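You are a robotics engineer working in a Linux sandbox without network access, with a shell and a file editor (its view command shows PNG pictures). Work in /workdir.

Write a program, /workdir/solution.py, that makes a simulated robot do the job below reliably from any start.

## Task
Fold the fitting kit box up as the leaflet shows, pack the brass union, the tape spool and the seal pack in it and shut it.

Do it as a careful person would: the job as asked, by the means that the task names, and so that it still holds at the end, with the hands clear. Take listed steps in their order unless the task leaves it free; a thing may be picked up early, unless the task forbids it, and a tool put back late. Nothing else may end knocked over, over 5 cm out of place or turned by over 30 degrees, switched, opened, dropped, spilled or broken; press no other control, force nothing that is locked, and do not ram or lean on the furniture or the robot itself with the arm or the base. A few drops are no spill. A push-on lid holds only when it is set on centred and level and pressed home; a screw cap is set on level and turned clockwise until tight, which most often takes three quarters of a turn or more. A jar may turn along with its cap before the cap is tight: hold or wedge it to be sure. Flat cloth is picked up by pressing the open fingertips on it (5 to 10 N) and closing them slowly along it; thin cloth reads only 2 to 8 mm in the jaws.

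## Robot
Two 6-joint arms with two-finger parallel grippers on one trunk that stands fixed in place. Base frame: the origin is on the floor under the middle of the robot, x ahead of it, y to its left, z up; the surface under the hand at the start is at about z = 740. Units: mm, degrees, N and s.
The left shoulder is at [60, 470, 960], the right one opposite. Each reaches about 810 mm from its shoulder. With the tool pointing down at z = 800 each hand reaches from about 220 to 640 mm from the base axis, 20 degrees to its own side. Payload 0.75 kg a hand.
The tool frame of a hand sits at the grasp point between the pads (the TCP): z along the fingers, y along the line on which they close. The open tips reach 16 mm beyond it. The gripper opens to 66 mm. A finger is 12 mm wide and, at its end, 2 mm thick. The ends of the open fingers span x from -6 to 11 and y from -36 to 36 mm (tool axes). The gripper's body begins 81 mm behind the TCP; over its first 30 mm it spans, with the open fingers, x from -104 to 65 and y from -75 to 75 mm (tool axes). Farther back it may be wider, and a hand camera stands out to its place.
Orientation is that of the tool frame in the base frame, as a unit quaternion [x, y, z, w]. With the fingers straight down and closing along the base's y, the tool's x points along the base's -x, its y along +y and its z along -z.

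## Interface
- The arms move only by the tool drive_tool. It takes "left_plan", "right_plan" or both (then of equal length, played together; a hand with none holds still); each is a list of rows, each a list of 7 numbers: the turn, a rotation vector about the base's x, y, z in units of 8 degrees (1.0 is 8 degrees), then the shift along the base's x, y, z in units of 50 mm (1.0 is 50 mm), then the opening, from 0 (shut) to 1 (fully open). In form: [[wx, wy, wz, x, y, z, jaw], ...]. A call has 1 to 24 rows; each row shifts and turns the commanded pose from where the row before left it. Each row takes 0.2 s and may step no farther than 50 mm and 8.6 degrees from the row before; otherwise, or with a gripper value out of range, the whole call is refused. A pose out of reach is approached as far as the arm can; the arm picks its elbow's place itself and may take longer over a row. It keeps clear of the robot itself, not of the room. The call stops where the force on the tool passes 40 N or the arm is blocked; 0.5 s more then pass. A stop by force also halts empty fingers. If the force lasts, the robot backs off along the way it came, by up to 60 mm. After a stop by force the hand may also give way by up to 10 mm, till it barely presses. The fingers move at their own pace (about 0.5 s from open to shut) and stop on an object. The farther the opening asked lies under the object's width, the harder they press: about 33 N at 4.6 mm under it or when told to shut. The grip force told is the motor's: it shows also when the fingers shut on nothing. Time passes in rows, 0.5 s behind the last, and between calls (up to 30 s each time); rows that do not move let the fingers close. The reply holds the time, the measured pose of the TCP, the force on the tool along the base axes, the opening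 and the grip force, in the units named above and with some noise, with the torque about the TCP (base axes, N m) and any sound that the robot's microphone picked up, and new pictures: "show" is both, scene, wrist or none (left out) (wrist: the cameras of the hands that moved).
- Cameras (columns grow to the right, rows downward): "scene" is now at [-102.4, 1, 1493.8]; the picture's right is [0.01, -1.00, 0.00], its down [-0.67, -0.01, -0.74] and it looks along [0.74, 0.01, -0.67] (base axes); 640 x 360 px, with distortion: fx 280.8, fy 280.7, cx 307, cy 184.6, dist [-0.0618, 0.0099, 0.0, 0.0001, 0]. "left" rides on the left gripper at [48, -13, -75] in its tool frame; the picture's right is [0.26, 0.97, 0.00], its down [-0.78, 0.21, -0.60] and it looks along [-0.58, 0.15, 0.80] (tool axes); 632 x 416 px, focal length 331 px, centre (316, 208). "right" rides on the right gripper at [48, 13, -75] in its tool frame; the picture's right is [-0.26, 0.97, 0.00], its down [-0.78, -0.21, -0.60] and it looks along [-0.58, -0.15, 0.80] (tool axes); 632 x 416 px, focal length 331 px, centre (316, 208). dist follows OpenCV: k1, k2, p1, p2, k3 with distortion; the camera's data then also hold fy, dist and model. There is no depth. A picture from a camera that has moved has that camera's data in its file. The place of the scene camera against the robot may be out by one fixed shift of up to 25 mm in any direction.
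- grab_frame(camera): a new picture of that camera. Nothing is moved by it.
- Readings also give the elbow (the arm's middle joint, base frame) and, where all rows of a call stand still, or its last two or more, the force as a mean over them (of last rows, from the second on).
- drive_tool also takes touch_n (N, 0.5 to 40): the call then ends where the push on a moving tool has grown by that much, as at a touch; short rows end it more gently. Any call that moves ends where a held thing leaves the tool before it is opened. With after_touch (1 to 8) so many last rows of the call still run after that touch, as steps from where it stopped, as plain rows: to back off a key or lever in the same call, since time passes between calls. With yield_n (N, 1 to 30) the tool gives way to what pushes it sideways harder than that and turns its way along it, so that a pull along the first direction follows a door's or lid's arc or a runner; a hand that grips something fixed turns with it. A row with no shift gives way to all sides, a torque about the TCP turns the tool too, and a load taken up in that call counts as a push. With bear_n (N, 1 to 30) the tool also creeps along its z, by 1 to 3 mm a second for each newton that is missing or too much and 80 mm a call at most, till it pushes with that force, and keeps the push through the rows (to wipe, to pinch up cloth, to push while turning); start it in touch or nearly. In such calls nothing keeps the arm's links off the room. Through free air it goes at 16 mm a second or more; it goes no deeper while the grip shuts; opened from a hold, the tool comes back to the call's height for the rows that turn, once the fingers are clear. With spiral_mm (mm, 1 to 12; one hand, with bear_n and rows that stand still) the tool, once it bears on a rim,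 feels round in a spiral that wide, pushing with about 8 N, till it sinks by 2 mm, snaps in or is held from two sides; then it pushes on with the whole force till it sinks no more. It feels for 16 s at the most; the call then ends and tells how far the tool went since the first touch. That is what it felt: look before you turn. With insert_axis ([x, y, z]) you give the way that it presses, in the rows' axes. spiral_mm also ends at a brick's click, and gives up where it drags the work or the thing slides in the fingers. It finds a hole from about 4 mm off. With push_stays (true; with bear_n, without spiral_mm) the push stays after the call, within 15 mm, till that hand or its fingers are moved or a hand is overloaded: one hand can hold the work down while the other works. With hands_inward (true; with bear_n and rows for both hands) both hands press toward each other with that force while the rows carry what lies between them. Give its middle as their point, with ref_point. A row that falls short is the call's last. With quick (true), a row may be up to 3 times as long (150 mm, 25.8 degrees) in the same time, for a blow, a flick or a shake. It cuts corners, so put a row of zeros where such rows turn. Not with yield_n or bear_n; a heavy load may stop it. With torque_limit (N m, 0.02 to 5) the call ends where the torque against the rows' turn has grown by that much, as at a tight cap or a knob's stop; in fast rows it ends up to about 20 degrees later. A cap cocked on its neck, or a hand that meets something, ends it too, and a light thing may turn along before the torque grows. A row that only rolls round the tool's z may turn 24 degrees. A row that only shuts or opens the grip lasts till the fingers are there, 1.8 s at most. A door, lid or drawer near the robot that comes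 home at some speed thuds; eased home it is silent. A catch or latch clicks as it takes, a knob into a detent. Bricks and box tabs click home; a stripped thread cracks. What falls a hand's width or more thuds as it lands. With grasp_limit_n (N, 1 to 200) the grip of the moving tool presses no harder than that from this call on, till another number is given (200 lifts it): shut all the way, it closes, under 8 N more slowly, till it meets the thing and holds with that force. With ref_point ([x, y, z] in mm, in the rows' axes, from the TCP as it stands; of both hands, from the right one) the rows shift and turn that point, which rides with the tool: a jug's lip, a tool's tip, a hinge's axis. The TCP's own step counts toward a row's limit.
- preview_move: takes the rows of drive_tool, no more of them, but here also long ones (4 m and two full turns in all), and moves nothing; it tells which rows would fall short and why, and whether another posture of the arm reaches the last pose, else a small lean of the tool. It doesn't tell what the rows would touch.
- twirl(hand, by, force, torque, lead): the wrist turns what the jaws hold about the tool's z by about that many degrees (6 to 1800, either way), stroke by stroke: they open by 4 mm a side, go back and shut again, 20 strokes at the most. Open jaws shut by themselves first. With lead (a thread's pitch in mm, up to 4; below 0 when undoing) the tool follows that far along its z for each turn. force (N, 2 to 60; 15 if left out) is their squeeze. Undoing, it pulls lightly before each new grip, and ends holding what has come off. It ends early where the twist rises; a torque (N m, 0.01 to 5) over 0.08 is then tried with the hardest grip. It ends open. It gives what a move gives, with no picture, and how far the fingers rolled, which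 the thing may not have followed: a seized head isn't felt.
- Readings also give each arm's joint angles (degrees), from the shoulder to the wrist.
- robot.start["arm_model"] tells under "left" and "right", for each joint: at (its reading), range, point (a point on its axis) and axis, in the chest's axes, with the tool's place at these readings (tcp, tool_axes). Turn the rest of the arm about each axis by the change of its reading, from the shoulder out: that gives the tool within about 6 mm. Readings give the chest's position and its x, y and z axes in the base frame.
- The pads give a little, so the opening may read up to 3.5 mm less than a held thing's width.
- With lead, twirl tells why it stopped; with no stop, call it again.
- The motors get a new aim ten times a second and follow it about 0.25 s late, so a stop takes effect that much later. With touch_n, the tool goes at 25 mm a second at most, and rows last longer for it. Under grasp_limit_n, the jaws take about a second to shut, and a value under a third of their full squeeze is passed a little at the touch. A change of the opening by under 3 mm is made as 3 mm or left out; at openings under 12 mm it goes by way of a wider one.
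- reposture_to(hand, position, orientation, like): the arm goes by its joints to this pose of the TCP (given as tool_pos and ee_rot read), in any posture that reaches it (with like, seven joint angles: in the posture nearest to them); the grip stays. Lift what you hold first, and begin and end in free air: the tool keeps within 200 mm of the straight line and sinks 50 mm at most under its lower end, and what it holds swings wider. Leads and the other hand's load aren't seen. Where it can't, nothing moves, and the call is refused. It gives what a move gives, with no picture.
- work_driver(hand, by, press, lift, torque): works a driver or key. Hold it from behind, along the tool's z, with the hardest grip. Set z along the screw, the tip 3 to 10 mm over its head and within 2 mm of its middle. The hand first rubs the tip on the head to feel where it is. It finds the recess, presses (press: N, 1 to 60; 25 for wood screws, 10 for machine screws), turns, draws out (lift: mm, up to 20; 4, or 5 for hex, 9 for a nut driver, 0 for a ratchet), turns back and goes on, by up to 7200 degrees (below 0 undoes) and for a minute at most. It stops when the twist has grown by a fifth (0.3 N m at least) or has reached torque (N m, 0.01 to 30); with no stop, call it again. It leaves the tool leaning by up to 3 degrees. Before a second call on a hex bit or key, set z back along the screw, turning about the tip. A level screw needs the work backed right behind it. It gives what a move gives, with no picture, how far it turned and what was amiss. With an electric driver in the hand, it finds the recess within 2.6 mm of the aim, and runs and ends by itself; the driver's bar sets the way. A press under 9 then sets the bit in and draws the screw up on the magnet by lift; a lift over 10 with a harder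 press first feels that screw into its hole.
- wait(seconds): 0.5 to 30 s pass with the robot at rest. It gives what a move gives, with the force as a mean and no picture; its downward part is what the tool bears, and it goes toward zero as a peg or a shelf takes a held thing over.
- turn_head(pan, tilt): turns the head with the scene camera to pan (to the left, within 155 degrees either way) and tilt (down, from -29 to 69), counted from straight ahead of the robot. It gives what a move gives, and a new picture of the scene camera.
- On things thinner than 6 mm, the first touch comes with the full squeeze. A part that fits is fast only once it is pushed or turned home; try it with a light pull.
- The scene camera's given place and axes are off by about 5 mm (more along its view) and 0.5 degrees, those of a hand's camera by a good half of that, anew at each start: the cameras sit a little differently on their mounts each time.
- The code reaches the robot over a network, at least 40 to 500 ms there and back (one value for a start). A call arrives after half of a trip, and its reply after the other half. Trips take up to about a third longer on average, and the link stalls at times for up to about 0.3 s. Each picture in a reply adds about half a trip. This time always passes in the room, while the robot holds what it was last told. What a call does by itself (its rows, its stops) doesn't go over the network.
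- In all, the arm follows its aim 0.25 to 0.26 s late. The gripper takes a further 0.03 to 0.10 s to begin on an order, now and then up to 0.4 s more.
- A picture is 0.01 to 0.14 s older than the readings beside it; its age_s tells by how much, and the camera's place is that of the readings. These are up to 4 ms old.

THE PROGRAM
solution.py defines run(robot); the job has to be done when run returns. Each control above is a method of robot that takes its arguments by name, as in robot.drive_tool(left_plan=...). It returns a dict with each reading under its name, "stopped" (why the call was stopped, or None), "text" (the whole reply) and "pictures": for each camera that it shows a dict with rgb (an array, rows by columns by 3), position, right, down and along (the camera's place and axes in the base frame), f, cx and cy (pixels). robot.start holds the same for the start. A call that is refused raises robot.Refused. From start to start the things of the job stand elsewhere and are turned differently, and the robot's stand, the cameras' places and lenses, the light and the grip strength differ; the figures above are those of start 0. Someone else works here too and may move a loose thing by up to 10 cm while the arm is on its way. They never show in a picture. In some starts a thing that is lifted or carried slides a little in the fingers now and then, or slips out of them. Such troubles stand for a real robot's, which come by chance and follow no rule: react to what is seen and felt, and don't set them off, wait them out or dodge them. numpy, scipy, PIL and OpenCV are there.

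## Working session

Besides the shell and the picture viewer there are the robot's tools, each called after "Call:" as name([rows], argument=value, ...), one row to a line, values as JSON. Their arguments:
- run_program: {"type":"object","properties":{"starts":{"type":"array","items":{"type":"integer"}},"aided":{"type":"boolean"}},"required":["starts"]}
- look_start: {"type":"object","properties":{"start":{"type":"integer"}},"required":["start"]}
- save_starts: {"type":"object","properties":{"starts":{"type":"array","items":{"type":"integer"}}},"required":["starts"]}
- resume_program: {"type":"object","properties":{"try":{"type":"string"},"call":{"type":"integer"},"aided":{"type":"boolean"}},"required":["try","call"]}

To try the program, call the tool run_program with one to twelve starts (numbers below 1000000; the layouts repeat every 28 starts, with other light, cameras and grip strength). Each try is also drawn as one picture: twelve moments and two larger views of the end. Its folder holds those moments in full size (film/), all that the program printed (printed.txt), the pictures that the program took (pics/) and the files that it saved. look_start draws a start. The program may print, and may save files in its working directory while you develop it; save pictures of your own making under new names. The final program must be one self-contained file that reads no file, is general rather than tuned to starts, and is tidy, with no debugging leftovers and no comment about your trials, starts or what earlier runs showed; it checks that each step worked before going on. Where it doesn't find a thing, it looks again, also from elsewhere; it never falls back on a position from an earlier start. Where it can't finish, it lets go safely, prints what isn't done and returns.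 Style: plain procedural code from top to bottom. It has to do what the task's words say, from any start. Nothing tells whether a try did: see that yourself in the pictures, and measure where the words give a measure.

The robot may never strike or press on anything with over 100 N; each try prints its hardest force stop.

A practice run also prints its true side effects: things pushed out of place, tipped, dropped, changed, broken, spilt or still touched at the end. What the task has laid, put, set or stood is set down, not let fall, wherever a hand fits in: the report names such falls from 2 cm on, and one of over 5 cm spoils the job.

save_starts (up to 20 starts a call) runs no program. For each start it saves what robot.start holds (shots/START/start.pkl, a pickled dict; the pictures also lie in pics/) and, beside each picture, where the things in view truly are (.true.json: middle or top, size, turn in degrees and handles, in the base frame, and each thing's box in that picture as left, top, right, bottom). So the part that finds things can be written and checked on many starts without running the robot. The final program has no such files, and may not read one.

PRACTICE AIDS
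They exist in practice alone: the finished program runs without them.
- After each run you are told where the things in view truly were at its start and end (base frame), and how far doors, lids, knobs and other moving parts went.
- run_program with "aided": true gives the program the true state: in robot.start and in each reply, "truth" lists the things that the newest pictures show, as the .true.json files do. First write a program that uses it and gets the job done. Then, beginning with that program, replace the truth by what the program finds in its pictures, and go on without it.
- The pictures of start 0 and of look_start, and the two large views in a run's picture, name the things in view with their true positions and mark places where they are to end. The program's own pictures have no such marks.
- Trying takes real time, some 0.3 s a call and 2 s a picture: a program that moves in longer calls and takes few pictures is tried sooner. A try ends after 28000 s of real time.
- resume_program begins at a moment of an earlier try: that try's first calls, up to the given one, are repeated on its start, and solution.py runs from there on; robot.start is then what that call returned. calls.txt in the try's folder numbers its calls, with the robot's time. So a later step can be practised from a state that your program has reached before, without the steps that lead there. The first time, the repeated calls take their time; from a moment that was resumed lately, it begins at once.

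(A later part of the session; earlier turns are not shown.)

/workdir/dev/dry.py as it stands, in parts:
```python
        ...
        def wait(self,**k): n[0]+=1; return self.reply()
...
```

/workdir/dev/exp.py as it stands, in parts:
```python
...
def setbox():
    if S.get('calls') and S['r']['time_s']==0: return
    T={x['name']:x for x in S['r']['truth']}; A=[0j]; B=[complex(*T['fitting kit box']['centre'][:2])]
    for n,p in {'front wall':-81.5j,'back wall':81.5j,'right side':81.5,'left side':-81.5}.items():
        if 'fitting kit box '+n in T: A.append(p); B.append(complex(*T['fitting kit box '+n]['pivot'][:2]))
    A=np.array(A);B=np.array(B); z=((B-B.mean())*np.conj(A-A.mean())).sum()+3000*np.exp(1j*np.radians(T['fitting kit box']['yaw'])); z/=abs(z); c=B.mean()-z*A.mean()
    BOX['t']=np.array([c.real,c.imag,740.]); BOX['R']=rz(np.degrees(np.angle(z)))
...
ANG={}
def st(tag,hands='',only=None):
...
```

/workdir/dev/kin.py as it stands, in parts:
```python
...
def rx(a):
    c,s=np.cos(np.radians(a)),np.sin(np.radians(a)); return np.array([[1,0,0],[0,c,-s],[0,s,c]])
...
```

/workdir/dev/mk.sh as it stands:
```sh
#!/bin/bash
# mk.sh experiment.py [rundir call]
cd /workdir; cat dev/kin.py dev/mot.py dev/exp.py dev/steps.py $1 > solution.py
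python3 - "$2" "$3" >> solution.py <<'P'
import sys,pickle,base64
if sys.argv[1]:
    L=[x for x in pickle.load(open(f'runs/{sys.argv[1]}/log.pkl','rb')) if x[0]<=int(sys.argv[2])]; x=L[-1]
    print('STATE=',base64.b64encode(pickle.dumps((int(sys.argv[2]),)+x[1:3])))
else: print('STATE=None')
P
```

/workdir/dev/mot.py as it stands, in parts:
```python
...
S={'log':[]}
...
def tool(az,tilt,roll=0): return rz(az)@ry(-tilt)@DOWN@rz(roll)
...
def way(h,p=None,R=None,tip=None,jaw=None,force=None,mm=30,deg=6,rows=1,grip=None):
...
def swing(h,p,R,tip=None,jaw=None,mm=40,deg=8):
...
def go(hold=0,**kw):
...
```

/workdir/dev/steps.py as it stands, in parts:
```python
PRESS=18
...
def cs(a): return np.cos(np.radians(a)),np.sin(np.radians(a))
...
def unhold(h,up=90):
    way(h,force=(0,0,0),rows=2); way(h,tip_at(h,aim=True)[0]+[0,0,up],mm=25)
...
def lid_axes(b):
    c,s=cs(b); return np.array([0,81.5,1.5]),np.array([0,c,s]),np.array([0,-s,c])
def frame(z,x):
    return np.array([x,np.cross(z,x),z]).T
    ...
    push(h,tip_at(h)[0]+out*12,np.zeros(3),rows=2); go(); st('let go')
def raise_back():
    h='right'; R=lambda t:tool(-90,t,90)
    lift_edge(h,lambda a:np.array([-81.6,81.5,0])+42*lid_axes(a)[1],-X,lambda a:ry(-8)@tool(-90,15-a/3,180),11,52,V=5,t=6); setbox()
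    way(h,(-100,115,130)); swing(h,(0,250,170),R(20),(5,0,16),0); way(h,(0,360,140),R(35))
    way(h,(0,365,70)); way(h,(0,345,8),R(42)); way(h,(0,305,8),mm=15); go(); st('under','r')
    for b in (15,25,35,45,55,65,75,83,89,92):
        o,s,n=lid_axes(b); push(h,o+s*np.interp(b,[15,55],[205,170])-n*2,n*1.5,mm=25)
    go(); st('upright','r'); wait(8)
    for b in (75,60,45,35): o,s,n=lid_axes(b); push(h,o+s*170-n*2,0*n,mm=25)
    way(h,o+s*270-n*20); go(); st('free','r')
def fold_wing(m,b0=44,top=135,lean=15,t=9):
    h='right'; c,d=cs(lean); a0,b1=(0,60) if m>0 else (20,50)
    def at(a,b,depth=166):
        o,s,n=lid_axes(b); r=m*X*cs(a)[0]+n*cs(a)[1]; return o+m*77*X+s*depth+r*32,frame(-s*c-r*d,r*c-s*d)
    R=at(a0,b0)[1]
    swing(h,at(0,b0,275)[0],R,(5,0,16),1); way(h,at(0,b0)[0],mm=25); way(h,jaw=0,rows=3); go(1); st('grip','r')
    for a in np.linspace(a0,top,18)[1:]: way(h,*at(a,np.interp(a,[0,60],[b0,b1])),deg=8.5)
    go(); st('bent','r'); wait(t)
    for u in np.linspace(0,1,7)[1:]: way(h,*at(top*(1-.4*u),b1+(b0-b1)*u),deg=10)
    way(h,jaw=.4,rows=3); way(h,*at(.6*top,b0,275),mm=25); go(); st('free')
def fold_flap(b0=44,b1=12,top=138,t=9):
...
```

Call:
resume_program(try="045_start13", call=104, aided=true)

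```text
start 13: the program ran to its end; ended at 380 s after 10 calls; force stops 0; side effects: kit box is still touched; picture: runs/046_start13/film.png
truly, at the start (base frame, mm): fitting kit box middle [434.0, 18.0, 741.0], turned -168.0 degrees; brass union middle [547.0, 306.0, 752.0], turned -64.0 degrees; fitting kit box inside top [435.0, 16.0, 743.0], turned -168.0 degrees; tape spool middle [466.0, 386.0, 749.0], turned 74.0 degrees; seal pack middle [347.0, -353.0, 751.0], turned 55.0 degrees; fitting kit box right back ear middle [351.0, -109.0, 741.0], turned to 0.0 degrees (shut 90.0, open 0.0); fitting kit box right front ear middle [308.0, 101.0, 741.0], turned to -0.0 degrees (shut 90.0, open 0.0); fitting kit box right lid wing middle [383.0, -210.0, 741.0], turned to 0.0 degrees (shut 90.0, open 0.0); fitting kit box inner wall middle [401.0, 179.0, 741.0], turned to -0.0 degrees (shut 90.0, open 0.0); fitting kit box wall top middle [407.0, 151.0, 741.0], turned to -0.0 degrees (shut 90.0, open 0.0); fitting kit box right side middle [329.0, -4.0, 741.0], turned to -0.0 degrees (shut 90.0, open 0.0); fitting kit box front wall middle [412.0, 123.0, 741.0], turned to -0.0 degrees (shut 90.0, open 0.0); fitting kit box back wall middle [456.0, -87.0, 741.0], turned to -0.0 degrees (shut 90.0, open 0.0); fitting kit box lid middle [477.0, -187.0, 741.0], turned to 0.0 degrees (shut 90.0, open 0.0); fitting kit box left front ear middle [517.0, 145.0, 741.0], turned to -0.0 degrees (shut 90.0, open 0.0); fitting kit box lid flap middle [497.0, -283.0, 741.0], turned to 0.0 degrees (shut 90.0, open 0.0)
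truly, at the end (base frame, mm): fitting kit box middle [398.0, -4.0, 741.0], turned -171.0 degrees; brass union middle [547.0, 306.0, 752.0], turned -64.0 degrees; tape spool middle [466.0, 386.0, 749.0], turned 74.0 degrees; seal pack middle [344.0, -358.0, 751.0], turned 50.0 degrees; fitting kit box right back ear middle [359.0, -90.0, 767.0], turned to 89.1 degrees (shut 90.0, open 0.0); fitting kit box left back ear middle [462.0, -73.0, 766.0], turned to 89.9 degrees (shut 90.0, open 0.0); fitting kit box right side middle [318.0, -17.0, 767.0], turned to 90.5 degrees (shut 90.0, open 0.0); fitting kit box back wall middle [415.0, -110.0, 742.0], turned to 1.0 degrees (shut 90.0, open 0.0); fitting kit box left side middle [478.0, 9.0, 767.0], turned to 91.3 degrees (shut 90.0, open 0.0); fitting kit box inner wall middle [386.0, 70.0, 767.0], turned to 89.4 degrees (shut 90.0, open 0.0); fitting kit box front wall middle [385.0, 77.0, 767.0], turned to 89.4 degrees (shut 90.0, open 0.0); fitting kit box wall top middle [386.0, 73.0, 793.0], turned to 89.8 degrees (shut 90.0, open 0.0); fitting kit box left front ear middle [437.0, 82.0, 766.0], turned to 89.6 degrees (shut 90.0, open 0.0); fitting kit box lid flap middle [445.0, -296.0, 774.0], turned to 55.1 degrees (shut 90.0, open 0.0); fitting kit box lid middle [432.0, -210.0, 749.0], turned to 4.2 degrees (shut 90.0, open 0.0); fitting kit box right lid wing middle [337.0, -229.0, 750.0], turned to 0.2 degrees (shut 90.0, open 0.0)
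truly, parts that move: fitting kit box right back ear turns from 90 (shut) to 0 (open) degrees: 0 at the start, 0 to 89.1 on the way, 89.1 at the end; fitting kit box right front ear turns from 90 (shut) to 0 (open) degrees: -0 at the start, -0 to -0 on the way, -0 at the end; fitting kit box right lid wing turns from 90 (shut) to 0 (open) degrees: 0 at the start, 0 to 0.2 on the way, 0.2 at the end; fitting kit box inner wall turns from 90 (shut) to 0 (open) degrees: -0 at the start, -0 to 89.4 on the way, 89.4 at the end; fitting kit box wall top turns from 90 (shut) to 0 (open) degrees: -0 at the start, -0 to 90 on the way, 89.8 at the end; fitting kit box right side turns from 90 (shut) to 0 (open) degrees: -0 at the start, -0 to 90.6 on the way, 90.5 at the end; fitting kit box front wall turns from 90 (shut) to 0 (open) degrees: -0 at the start, -0 to 89.5 on the way, 89.4 at the end; fitting kit box back wall turns from 90 (shut) to 0 (open) degrees: -0 at the start, -0 to 2.2 on the way, 1 at the end
#104 start rbe=89 lbe=89 rs=91 ls=91 iw=89 fw=89 wt=90
#105 landed r:[-87.1 127.1 3.4] e[1 4 3] r[0 -0 -0] F[13 8 18] g65
#106 pushing r:[-81.7 127.5 3.5] e[-1 4 0] r[-0 0 -0] F[-13 1 -3] g66
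#107 cracked r:[-53.4 78.9 36. ] e[28 -28 -0] r[-1 -2 3] F[12 11 2] g66 lbe=132 bw=2 ls=92
#108 waited
#109 let go lbe=151
#111 under r:[ -1.3 326.8 4.5] e[-1 22 -3] r[1 0 -2] F[-2 11 -4] g0 lbe=90 lid=-1
#112 upright r:[ 2.9 76.1 169.2] e[3 -1 -2] r[-0 -0 -0] F[8 6 1] g0 box[-1 -3 1] 2 t0 bw=1 lid=4
#114 free r:[ 0.5 316.9 136.8] e[1 3 -3] r[0 -0 -0] F[-1 -0 -4] g0 box[-1 -3 1] 2 t0 fl=55
```

```bash
cd /workdir && python3 - <<'P'
s=open('dev/steps.py').read()
a=s.index('def raise_back'); b=s.index('def fold_wing')
s=s[:a]+'''def tray(pitch,**kw):
    T=rx(pitch); o=np.array([0,-83,0]); way('left',o+T@[0,5,12]+Z*min(pitch,4),T@tool(90,0,-90),**kw)
def grip_tray():
    swing('left',(0,-78,85),tool(90,0,-90),(5,0,16),.6); tray(0,mm=15); way('left',jaw=0,rows=3); go(1); st('tray','l')
def raise_back():
    h='right'; R=tool(-90,80,90)
    swing(h,(0,330,260),tool(-90,60,90),(5,0,16),0); way(h,(0,370,170),R); go()
    for p in range(5,41,5): tray(p,force=0*Z)
    go(); st('tipped','l')
    def spot(p,b):
        o,s,n=lid_axes(b); return np.array([0,-83,0])+rx(p)@(o+s*150-n*2+[0,83,0])
    way(h,spot(40,-9)); go(); st('behind','r')
    for p in range(35,-1,-5): tray(p); way(h,spot(p,np.interp(p,[0,40],[65,-9])),mm=99)
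    way('left',force=-PRESS*Z,rows=2); go(); st('down','lr')
    for b in (73,80,86,90): way(h,spot(0,b),force=lid_axes(b)[2]*1.5)
    go(); st('upright','r'); wait(8)
    for b in (75,60,45,30): way(h,spot(0,b),force=0*Z)
    way(h,spot(0,30)+[0,130,30]); way(h,(0,360,200),tool(-90,55,90)); go(); st('free','r')
'''+s[b:]
open('dev/steps.py','w').write(s)
P
cat > dev/e12.py <<'P'
def main():
    setbox(); st('start')
    unhold('right',110); go(); swing('right',(0,250,200),tool(-90,30,90)); go(); grip_tray()
    raise_back(); setbox()
    if (ANG.get('bw',0)<33 or abs(ANG.get('fl',0))>8) and S['r']['time_s']>0: return
    fold_wing(1); setbox(); fold_wing(-1); setbox(); fold_flap()
P
dev/mk.sh dev/e12.py 042_start13 101 && python3 dev/dry.py
```

```text
dry ok 22 calls
```

Call:
resume_program(try="042_start13", call=101, aided=true)

```text
start 13: the program ran to its end; ended at 436 s after 22 calls; force stops 0; side effects: kit box front is still touched; kit box inner is still touched; picture: runs/047_start13/film.png
truly, at the start (base frame, mm): fitting kit box middle [434.0, 18.0, 741.0], turned -168.0 degrees; brass union middle [547.0, 306.0, 752.0], turned -64.0 degrees; fitting kit box inside top [435.0, 16.0, 743.0], turned -168.0 degrees; tape spool middle [466.0, 386.0, 749.0], turned 74.0 degrees; seal pack middle [347.0, -353.0, 751.0], turned 55.0 degrees; fitting kit box right back ear middle [351.0, -109.0, 741.0], turned to 0.0 degrees (shut 90.0, open 0.0); fitting kit box right front ear middle [308.0, 101.0, 741.0], turned to -0.0 degrees (shut 90.0, open 0.0); fitting kit box right lid wing middle [383.0, -210.0, 741.0], turned to 0.0 degrees (shut 90.0, open 0.0); fitting kit box inner wall middle [401.0, 179.0, 741.0], turned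 to -0.0 degrees (shut 90.0, open 0.0); fitting kit box wall top middle [407.0, 151.0, 741.0], turned to -0.0 degrees (shut 90.0, open 0.0); fitting kit box right side middle [329.0, -4.0, 741.0], turned to -0.0 degrees (shut 90.0, open 0.0); fitting kit box front wall middle [412.0, 123.0, 741.0], turned to -0.0 degrees (shut 90.0, open 0.0); fitting kit box back wall middle [456.0, -87.0, 741.0], turned to -0.0 degrees (shut 90.0, open 0.0); fitting kit box lid middle [477.0, -187.0, 741.0], turned to 0.0 degrees (shut 90.0, open 0.0); fitting kit box left front ear middle [517.0, 145.0, 741.0], turned to -0.0 degrees (shut 90.0, open 0.0); fitting kit box lid flap middle [497.0, -283.0, 741.0], turned to 0.0 degrees (shut 90.0, open 0.0)
truly, at the end (base frame, mm): fitting kit box middle [397.0, -3.0, 741.0], turned -172.0 degrees; brass union middle [547.0, 306.0, 752.0], turned -64.0 degrees; fitting kit box inside top [398.0, -5.0, 743.0], turned -172.0 degrees; tape spool middle [466.0, 386.0, 749.0], turned 74.0 degrees; seal pack middle [344.0, -358.0, 751.0], turned 50.0 degrees; fitting kit box front wall middle [386.0, 77.0, 767.0], turned to 90.0 degrees (shut 90.0, open 0.0); fitting kit box inner wall middle [387.0, 71.0, 767.0], turned to 90.0 degrees (shut 90.0, open 0.0); fitting kit box wall top middle [387.0, 74.0, 792.0], turned to 90.6 degrees (shut 90.0, open 0.0); fitting kit box left side middle [478.0, 7.0, 767.0], turned to 90.8 degrees (shut 90.0, open 0.0); fitting kit box right side middle [317.0, -14.0, 767.0], turned to 90.5 degrees (shut 90.0, open 0.0); fitting kit box lid flap middle [433.0, -269.0, 834.0], turned to 82.3 degrees (shut 90.0, open 0.0); fitting kit box left back ear middle [460.0, -74.0, 767.0], turned to 89.2 degrees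 (shut 90.0, open 0.0); fitting kit box left lid wing middle [504.0, -188.0, 806.0], turned to 78.7 degrees (shut 90.0, open 0.0); fitting kit box right back ear middle [356.0, -88.0, 767.0], turned to 89.2 degrees (shut 90.0, open 0.0); fitting kit box lid middle [424.0, -203.0, 787.0], turned to -0.5 degrees (shut 90.0, open 0.0); fitting kit box right lid wing middle [344.0, -210.0, 806.0], turned to 78.4 degrees (shut 90.0, open 0.0)
truly, parts that move: fitting kit box right back ear turns from 90 (shut) to 0 (open) degrees: 0 at the start, 0 to 89.3 on the way, 89.2 at the end; fitting kit box right front ear turns from 90 (shut) to 0 (open) degrees: -0 at the start, -0 to -0 on the way, -0 at the end; fitting kit box right lid wing turns from 90 (shut) to 0 (open) degrees: 0 at the start, 0 to 132.7 on the way, 78.4 at the end; fitting kit box inner wall turns from 90 (shut) to 0 (open) degrees: -0 at the start, -0 to 90.2 on the way, 90 at the end; fitting kit box wall top turns from 90 (shut) to 0 (open) degrees: -0 at the start, -0 to 90.6 on the way, 90.6 at the end; fitting kit box right side turns from 90 (shut) to 0 (open) degrees: -0 at the start, -0 to 90.6 on the way, 90.5 at the end; fitting kit box front wall turns from 90 (shut) to 0 (open) degrees: -0 at the start, -0 to 90.4 on the way, 90 at the end; fitting kit box back wall turns from 90 (shut) to 0 (open) degrees: -0 at the start, -2.7 to 83.3 on the way, 11.4 at the end
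#101 start rbe=89 lbe=89 wt=90 rs=91 ls=91 fw=89 iw=89
#104 tray l:[ 1.1 -79.9 8.2] e[1 -2 -4] r[0 -0 0] F[1 -1 3] g8 box[-0 -2 1] 0 t0 iw=90
#106 tipped l:[ 1.6 -87.6 12.1] e[2 -1 -4] r[-0 -0 -0] F[-0 2 3] g8 box[2 -23 56] -1 t39 bw=-3 lid=-1
#107 behind r:[ -0.4 173.3 181. ] e[-0 2 -1] r[0 0 0] F[2 0 -4] g0 box[2 -23 56] -1 t39
#108 down l:[ -3.1 -80.5 8.1] e[-3 -2 -4] r[-0 -0 0] F[0 -3 22] g8 r:[ -0.3 149.3 133.1] e[-0 3 -4] r[0 -0 -1] F[8 2 3] g0 box[-2 -3 4] 0 t2 fw=90 lid=11 bw=52
#109 upright r:[ -0.1 84.1 149.1] e[-0 1 -2] r[0 -0 -0] F[7 3 3] g0 box[-2 -3 3] 0 t1 lid=10 bw=81
#111 free r:[ 0.5 362.4 196.7] e[0 2 -3] r[-0 -0 -0] F[-1 2 -5] g0 box[-3 -1 1] 0 t0 bw=37 lid=-0
#112 grip r:[107.9 204.3 111.4] e[-1 3 -5] r[0 -0 -1] F[1 1 0] g2 lid=2 bw=41
#113 bent r:[ 57.8 146.1 154.8] e[3 1 -2] r[1 0 1] F[12 7 3] g2 rw=132 fl=-13
#115 free fl=-1 rw=78 bw=37 lid=-2
#116 grip r:[-109.6 202.8 117.9] e[-1 2 1] r[-0 0 -0] F[4 2 4] g2 lw=17 lid=3
#117 bent r:[-56.1 175.3 142.9] e[-2 4 -0] r[-0 0 -1] F[-11 -3 -1] g2 lw=133 fl=-10
#119 free fl=-1 lw=79 lid=0
#120 grip r:[ 1.4 245.5 155.9] e[1 1 -3] r[-0 -0 -0] F[2 1 3] g2 fl=1
#121 bent r:[ 0.1 264.9 53.3] e[0 3 -2] r[-0 1 -0] F[7 7 4] g2 fl=138 bw=11
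#123 free fl=82
```

```bash
cd /workdir && cat >> dev/steps.py <<'P'
def crease_wing(m,b0=38,b1=62,a0=78,top=165,t=8,r=31):
    h='right'; c,d=cs(15)
    def at(a,b,depth=163,back=0):
        o,s,n=lid_axes(b); ch,sh=cs(a/2); w=-m*X*sh+n*ch
        return dict(p=o+m*77*X+s*depth+w*(r*sh-1.5*ch-back),R=frame(-s*c+w*d,-w*c-s*d),jaw=(2*r*ch+3*sh)/66)
    k=at(a0,b0,270,8); swing(h,k['p'],k['R'],(0,0,16),1); way(h,at(a0,b0,163,8)['p'],mm=25); go(); st('around','r')
    way(h,**at(a0,b0),rows=2); way(h,**at(a0+5,b1),mm=15); go(); st('raised','r')
    for a in np.linspace(a0+5,top,10)[1:]:
        way(h,**at(a,b1),rows=2)
        if abs(a-120)<5 or abs(a-140)<5: go(); st(f'a{a:.0f}','rl')
    go(1); st('shut','rl'); wait(t); st('waited')
    for a in np.linspace(top,85,6)[1:]: way(h,**at(a,b1))
    way(h,**{**at(85,b0,163,8),'jaw':1}); way(h,at(85,b0,270,8)['p'],mm=25); go(); st('free')
P
cat > dev/e12.py <<'P'
def main():
    setbox(); st('start')
    crease_wing(-1); setbox(); crease_wing(1)
P
dev/mk.sh dev/e12.py 047_start13 119 && python3 dev/dry.py
```

```text
dry ok 15 calls
```

```bash
cd /workdir && cat dev/mot.py && cat dev/exp.py && cat dev/e12.py && cat dev/mk.sh
```

```text
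FRICTION=np.array([.17,.68,.45,.12,.15,.28]); SAG=np.array([0,.15,.16,.75,.3,0])
KP=np.array([78,220,230,52,88,20.])
S={'log':[]}
ARM={}
BOX={'t':np.zeros(3),'R':np.eye(3)}
def init(robot):
    S['robot']=robot; S['r']=robot.start
    for h in SIDE:
        q=qread(h); pc,Rc=fk(h,q-SAG*grav(h,q))
        ARM[h]=dict(cmd=(pc,DOWN),off=np.zeros(6),slack=np.zeros(6),jaw=1.,q=q,force=np.zeros(3),tip=np.array([5,0,16.]),queue=[],last=None)
def qread(h):
    q=ik(h,*pose(S['r'],h),joints(S['r'],h))
    return joints(S['r'],h) if q is None else q
def true_pose(h): return fk(h,qread(h)+ARM[h]['off'])
def tool(az,tilt,roll=0): return rz(az)@ry(-tilt)@DOWN@rz(roll)
def in_box(p,R): return BOX['R'].T@(p-BOX['t']),BOX['R'].T@R
def tip_at(h,tip=None,aim=False):
    A=ARM[h]; p,R=in_box(*fk(h,(A['q'] if aim else qread(h))+A['off']))
    return p+R@(np.array(A['tip'] if tip is None else tip)*[1,A['jaw'],1]),R
def queue_row(h,q,jaw,force,grip=None):
    A=ARM[h]; A['slack']=np.clip(A['slack']+(q-A['q'])*4,-FRICTION,FRICTION)
    tau=jac(h,q).T@np.r_[force,np.cross(fk(h,q)[1]@(A['tip']*[1,jaw,1]),force)]/1000
    if (q<LIM[:,0]+1).any() or (q>LIM[:,1]-1).any(): raise ValueError(f'{h} joint limit {q}')
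    A.update(q=q,jaw=jaw,force=force)
    A['queue'].append((*fk(h,q-SAG*grav(h,q)+A['slack']+np.degrees(tau/KP)),jaw if grip is None else grip))
def way(h,p=None,R=None,tip=None,jaw=None,force=None,mm=30,deg=6,rows=1,grip=None):
    A=ARM[h]
    if tip is not None: A['tip']=np.array(tip,float)
    p0,R0=tip_at(h,aim=True); j0,f0=A['jaw'],A['force']
    p=p0 if p is None else np.array(p,float); R=R0 if R is None else R
    jaw=j0 if jaw is None else jaw; f=f0 if force is None else BOX['R']@np.array(force,float)
    w=Rot.from_matrix(R@R0.T).as_rotvec()
    n=int(np.ceil(max(np.linalg.norm(p-p0)/mm,np.degrees(np.linalg.norm(w))/deg,rows)))
    for t in np.arange(1,n+1)/n:
        Rt=BOX['R']@Rot.from_rotvec(w*t).as_matrix()@R0; j=j0+(jaw-j0)*t
        q=ik(h,BOX['t']+BOX['R']@(p0+(p-p0)*t)-Rt@(A['tip']*[1,j,1]),Rt,A['q']+A['off'])
        if q is None or (q<LIM[:,0]).any() or (q>LIM[:,1]).any() or abs(q-A['off']-A['q']).max()>60: raise ValueError(f'{h} out of reach {p0+(p-p0)*t} {q} {A["q"]}')
        queue_row(h,q-A['off'],j,f0+(f-f0)*t,grip)
def swing(h,p,R,tip=None,jaw=None,mm=40,deg=8):
    A=ARM[h]
    if tip is not None: A['tip']=np.array(tip,float)
    jaw=A['jaw'] if jaw is None else jaw; R=BOX['R']@R
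    q1=ik(h,BOX['t']+BOX['R']@np.array(p,float)-R@(A['tip']*[1,jaw,1]),R)
    if q1 is None: raise ValueError(f'{h} out of reach {p}')
    q0=A['q']; q1=q1-A['off']; P=[fk(h,q0+(q1-q0)*t) for t in np.linspace(0,1,11)]
    n=int(10*max(max(np.linalg.norm(b[0]-a[0])/mm,np.degrees(Rot.from_matrix(b[1]@a[1].T).magnitude())/deg) for a,b in zip(P,P[1:])))+1
    for t in np.arange(1,n+1)/n: queue_row(h,q0+(q1-q0)*t,jaw,np.zeros(3))
def go(hold=0,**kw):
    hands=[h for h in SIDE if ARM[h]['queue']]; rows={h:[] for h in hands}
    for i in range(max(len(ARM[h]['queue']) for h in hands)+hold):
        step={}
        for h in hands:
            A=ARM[h]; p,R,j=A['queue'][min(i,len(A['queue'])-1)]
            step[h]=(Rot.from_matrix(R@A['cmd'][1].T).as_rotvec(degrees=True),p-A['cmd'][0],j); A['cmd']=(p,R)
        n=int(max(max(np.linalg.norm(w)/8.5,np.linalg.norm(d)/49.5) for w,d,j in step.values()))+1
        for h,(w,d,j) in step.items(): rows[h]+=[[*(w/8/n),*(d/50/n),j]]*n
    for h in hands: ARM[h]['queue']=[]
    for i in range(0,len(rows[hands[0]]),24):
        S['r']=r=S['robot'].drive_tool(**{h+'_plan':v[i:i+24] for h,v in rows.items()},**kw); S['calls']=S.get('calls',0)+1
        extra=[l for l in r['text'].split('\n') if l and not l.startswith(('stop','left_','right_','time','chest','head','left joints','right joints','truth'))]
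        if extra: print('TEXT',extra)
        if r['stopped']:
            print('STOP',r['stopped'])
            for h in SIDE: q=qread(h); ARM[h].update(cmd=fk(h,q-SAG*grav(h,q)),q=q,force=np.zeros(3),slack=np.zeros(6))
            break
    S['log'].append((S['calls'],{h:dict(ARM[h]) for h in SIDE},dict(BOX),{k:v for k,v in r.items() if k not in ('pictures','text')}))
    return r
import pickle,base64
np.set_printoptions(linewidth=200,suppress=True,precision=1)
def setbox():
    if S.get('calls') and S['r']['time_s']==0: return
    T={x['name']:x for x in S['r']['truth']}; A=[0j]; B=[complex(*T['fitting kit box']['centre'][:2])]
    for n,p in {'front wall':-81.5j,'back wall':81.5j,'right side':81.5,'left side':-81.5}.items():
        if 'fitting kit box '+n in T: A.append(p); B.append(complex(*T['fitting kit box '+n]['pivot'][:2]))
    A=np.array(A);B=np.array(B); z=((B-B.mean())*np.conj(A-A.mean())).sum()+3000*np.exp(1j*np.radians(T['fitting kit box']['yaw'])); z/=abs(z); c=B.mean()-z*A.mean()
    BOX['t']=np.array([c.real,c.imag,740.]); BOX['R']=rz(np.degrees(np.angle(z)))
SH={'inner wall':'iw','wall top':'wt','front wall':'fw','right front ear':'rfe','left front ear':'lfe','right back ear':'rbe','left back ear':'lbe','right side':'rs','left side':'ls','right lid wing':'rw','left lid wing':'lw','back wall':'bw','lid':'lid','lid flap':'fl'}
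ANG={}
def st(tag,hands='',only=None):
    r=S['r']; s=f"#{S.get('calls',0)} {tag}"; f=lambda v:' '.join(f'{x:.0f}' for x in v)
    for h in SIDE:
        if h[0] in hands:
            p,R=tip_at(h); pa,Ra=tip_at(h,aim=True)
            s+=f" {h[0]}:{p} e[{f(p-pa)}] r[{f(Rot.from_matrix(R@Ra.T).as_rotvec(degrees=True))}] F[{f(BOX['R'].T@r[h+'_wrist_force'])}] g{r[h+'_grip_width']:.0f}"
    for x in r.get('truth',[]):
        if x['name']=='fitting kit box':
            d=BOX['R'].T@(x['centre']-BOX['t']); y=(x['yaw']-np.degrees(np.arctan2(BOX['R'][1,0],BOX['R'][0,0]))+180)%360-180
            if max(abs(d[0]),abs(d[1]),abs(d[2]-1),abs(y),x['tilt'])>1.4: s+=f" box[{f(d)}] {y:.0f} t{x['tilt']}"
        if 'now' in x:
            k=SH[x['name'][16:]]
            if abs(x['now']-ANG.get(k,0))>.7: s+=f" {k}={x['now']:.0f}"; ANG[k]=x['now']
    print(' '.join(s.split()))
def pic(*cams):
    for c in cams: S['robot'].grab_frame(camera=c); S['calls']=S.get('calls',0)+1
def wait(t): S['r']=S['robot'].wait(seconds=t); S['calls']+=1
OFF13={'left':[0.14,0.07,-0.06,-0.42,0.11,-4.33],'right':[0.03,-0.58,0.45,0.9,-0.88,5.17]}
def begin13(robot):
    init(robot)
    for h in SIDE: ARM[h]['off']=np.array(OFF13[h])
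    if STATE:
        S['calls'],a,b=pickle.loads(base64.b64decode(STATE)); ARM.update({h:dict(v,queue=[]) for h,v in a.items()}); BOX.update(b)
    else: setbox()
def cam_tool(h):
    s=SIDE[h]; return np.array([48.4,-12.8*s,-74.5]),np.array([[.256*s,.9667,0],[-.776,.2055*s,-.596],[-.576,.1525*s,.803]]).T
def savelog(): pickle.dump(S['log'],open('log.pkl','wb'))
def run(robot):
    begin13(robot)
    try: main()
    finally: savelog()
def main():
    setbox(); st('start')
    crease_wing(-1); setbox(); crease_wing(1)
#!/bin/bash
# mk.sh experiment.py [rundir call]
cd /workdir; cat dev/kin.py dev/mot.py dev/exp.py dev/steps.py $1 > solution.py
python3 - "$2" "$3" >> solution.py <<'P'
import sys,pickle,base64
if sys.argv[1]:
    L=[x for x in pickle.load(open(f'runs/{sys.argv[1]}/log.pkl','rb')) if x[0]<=int(sys.argv[2])]; x=L[-1]
    print('STATE=',base64.b64encode(pickle.dumps((int(sys.argv[2]),)+x[1:3])))
else: print('STATE=None')
P
```

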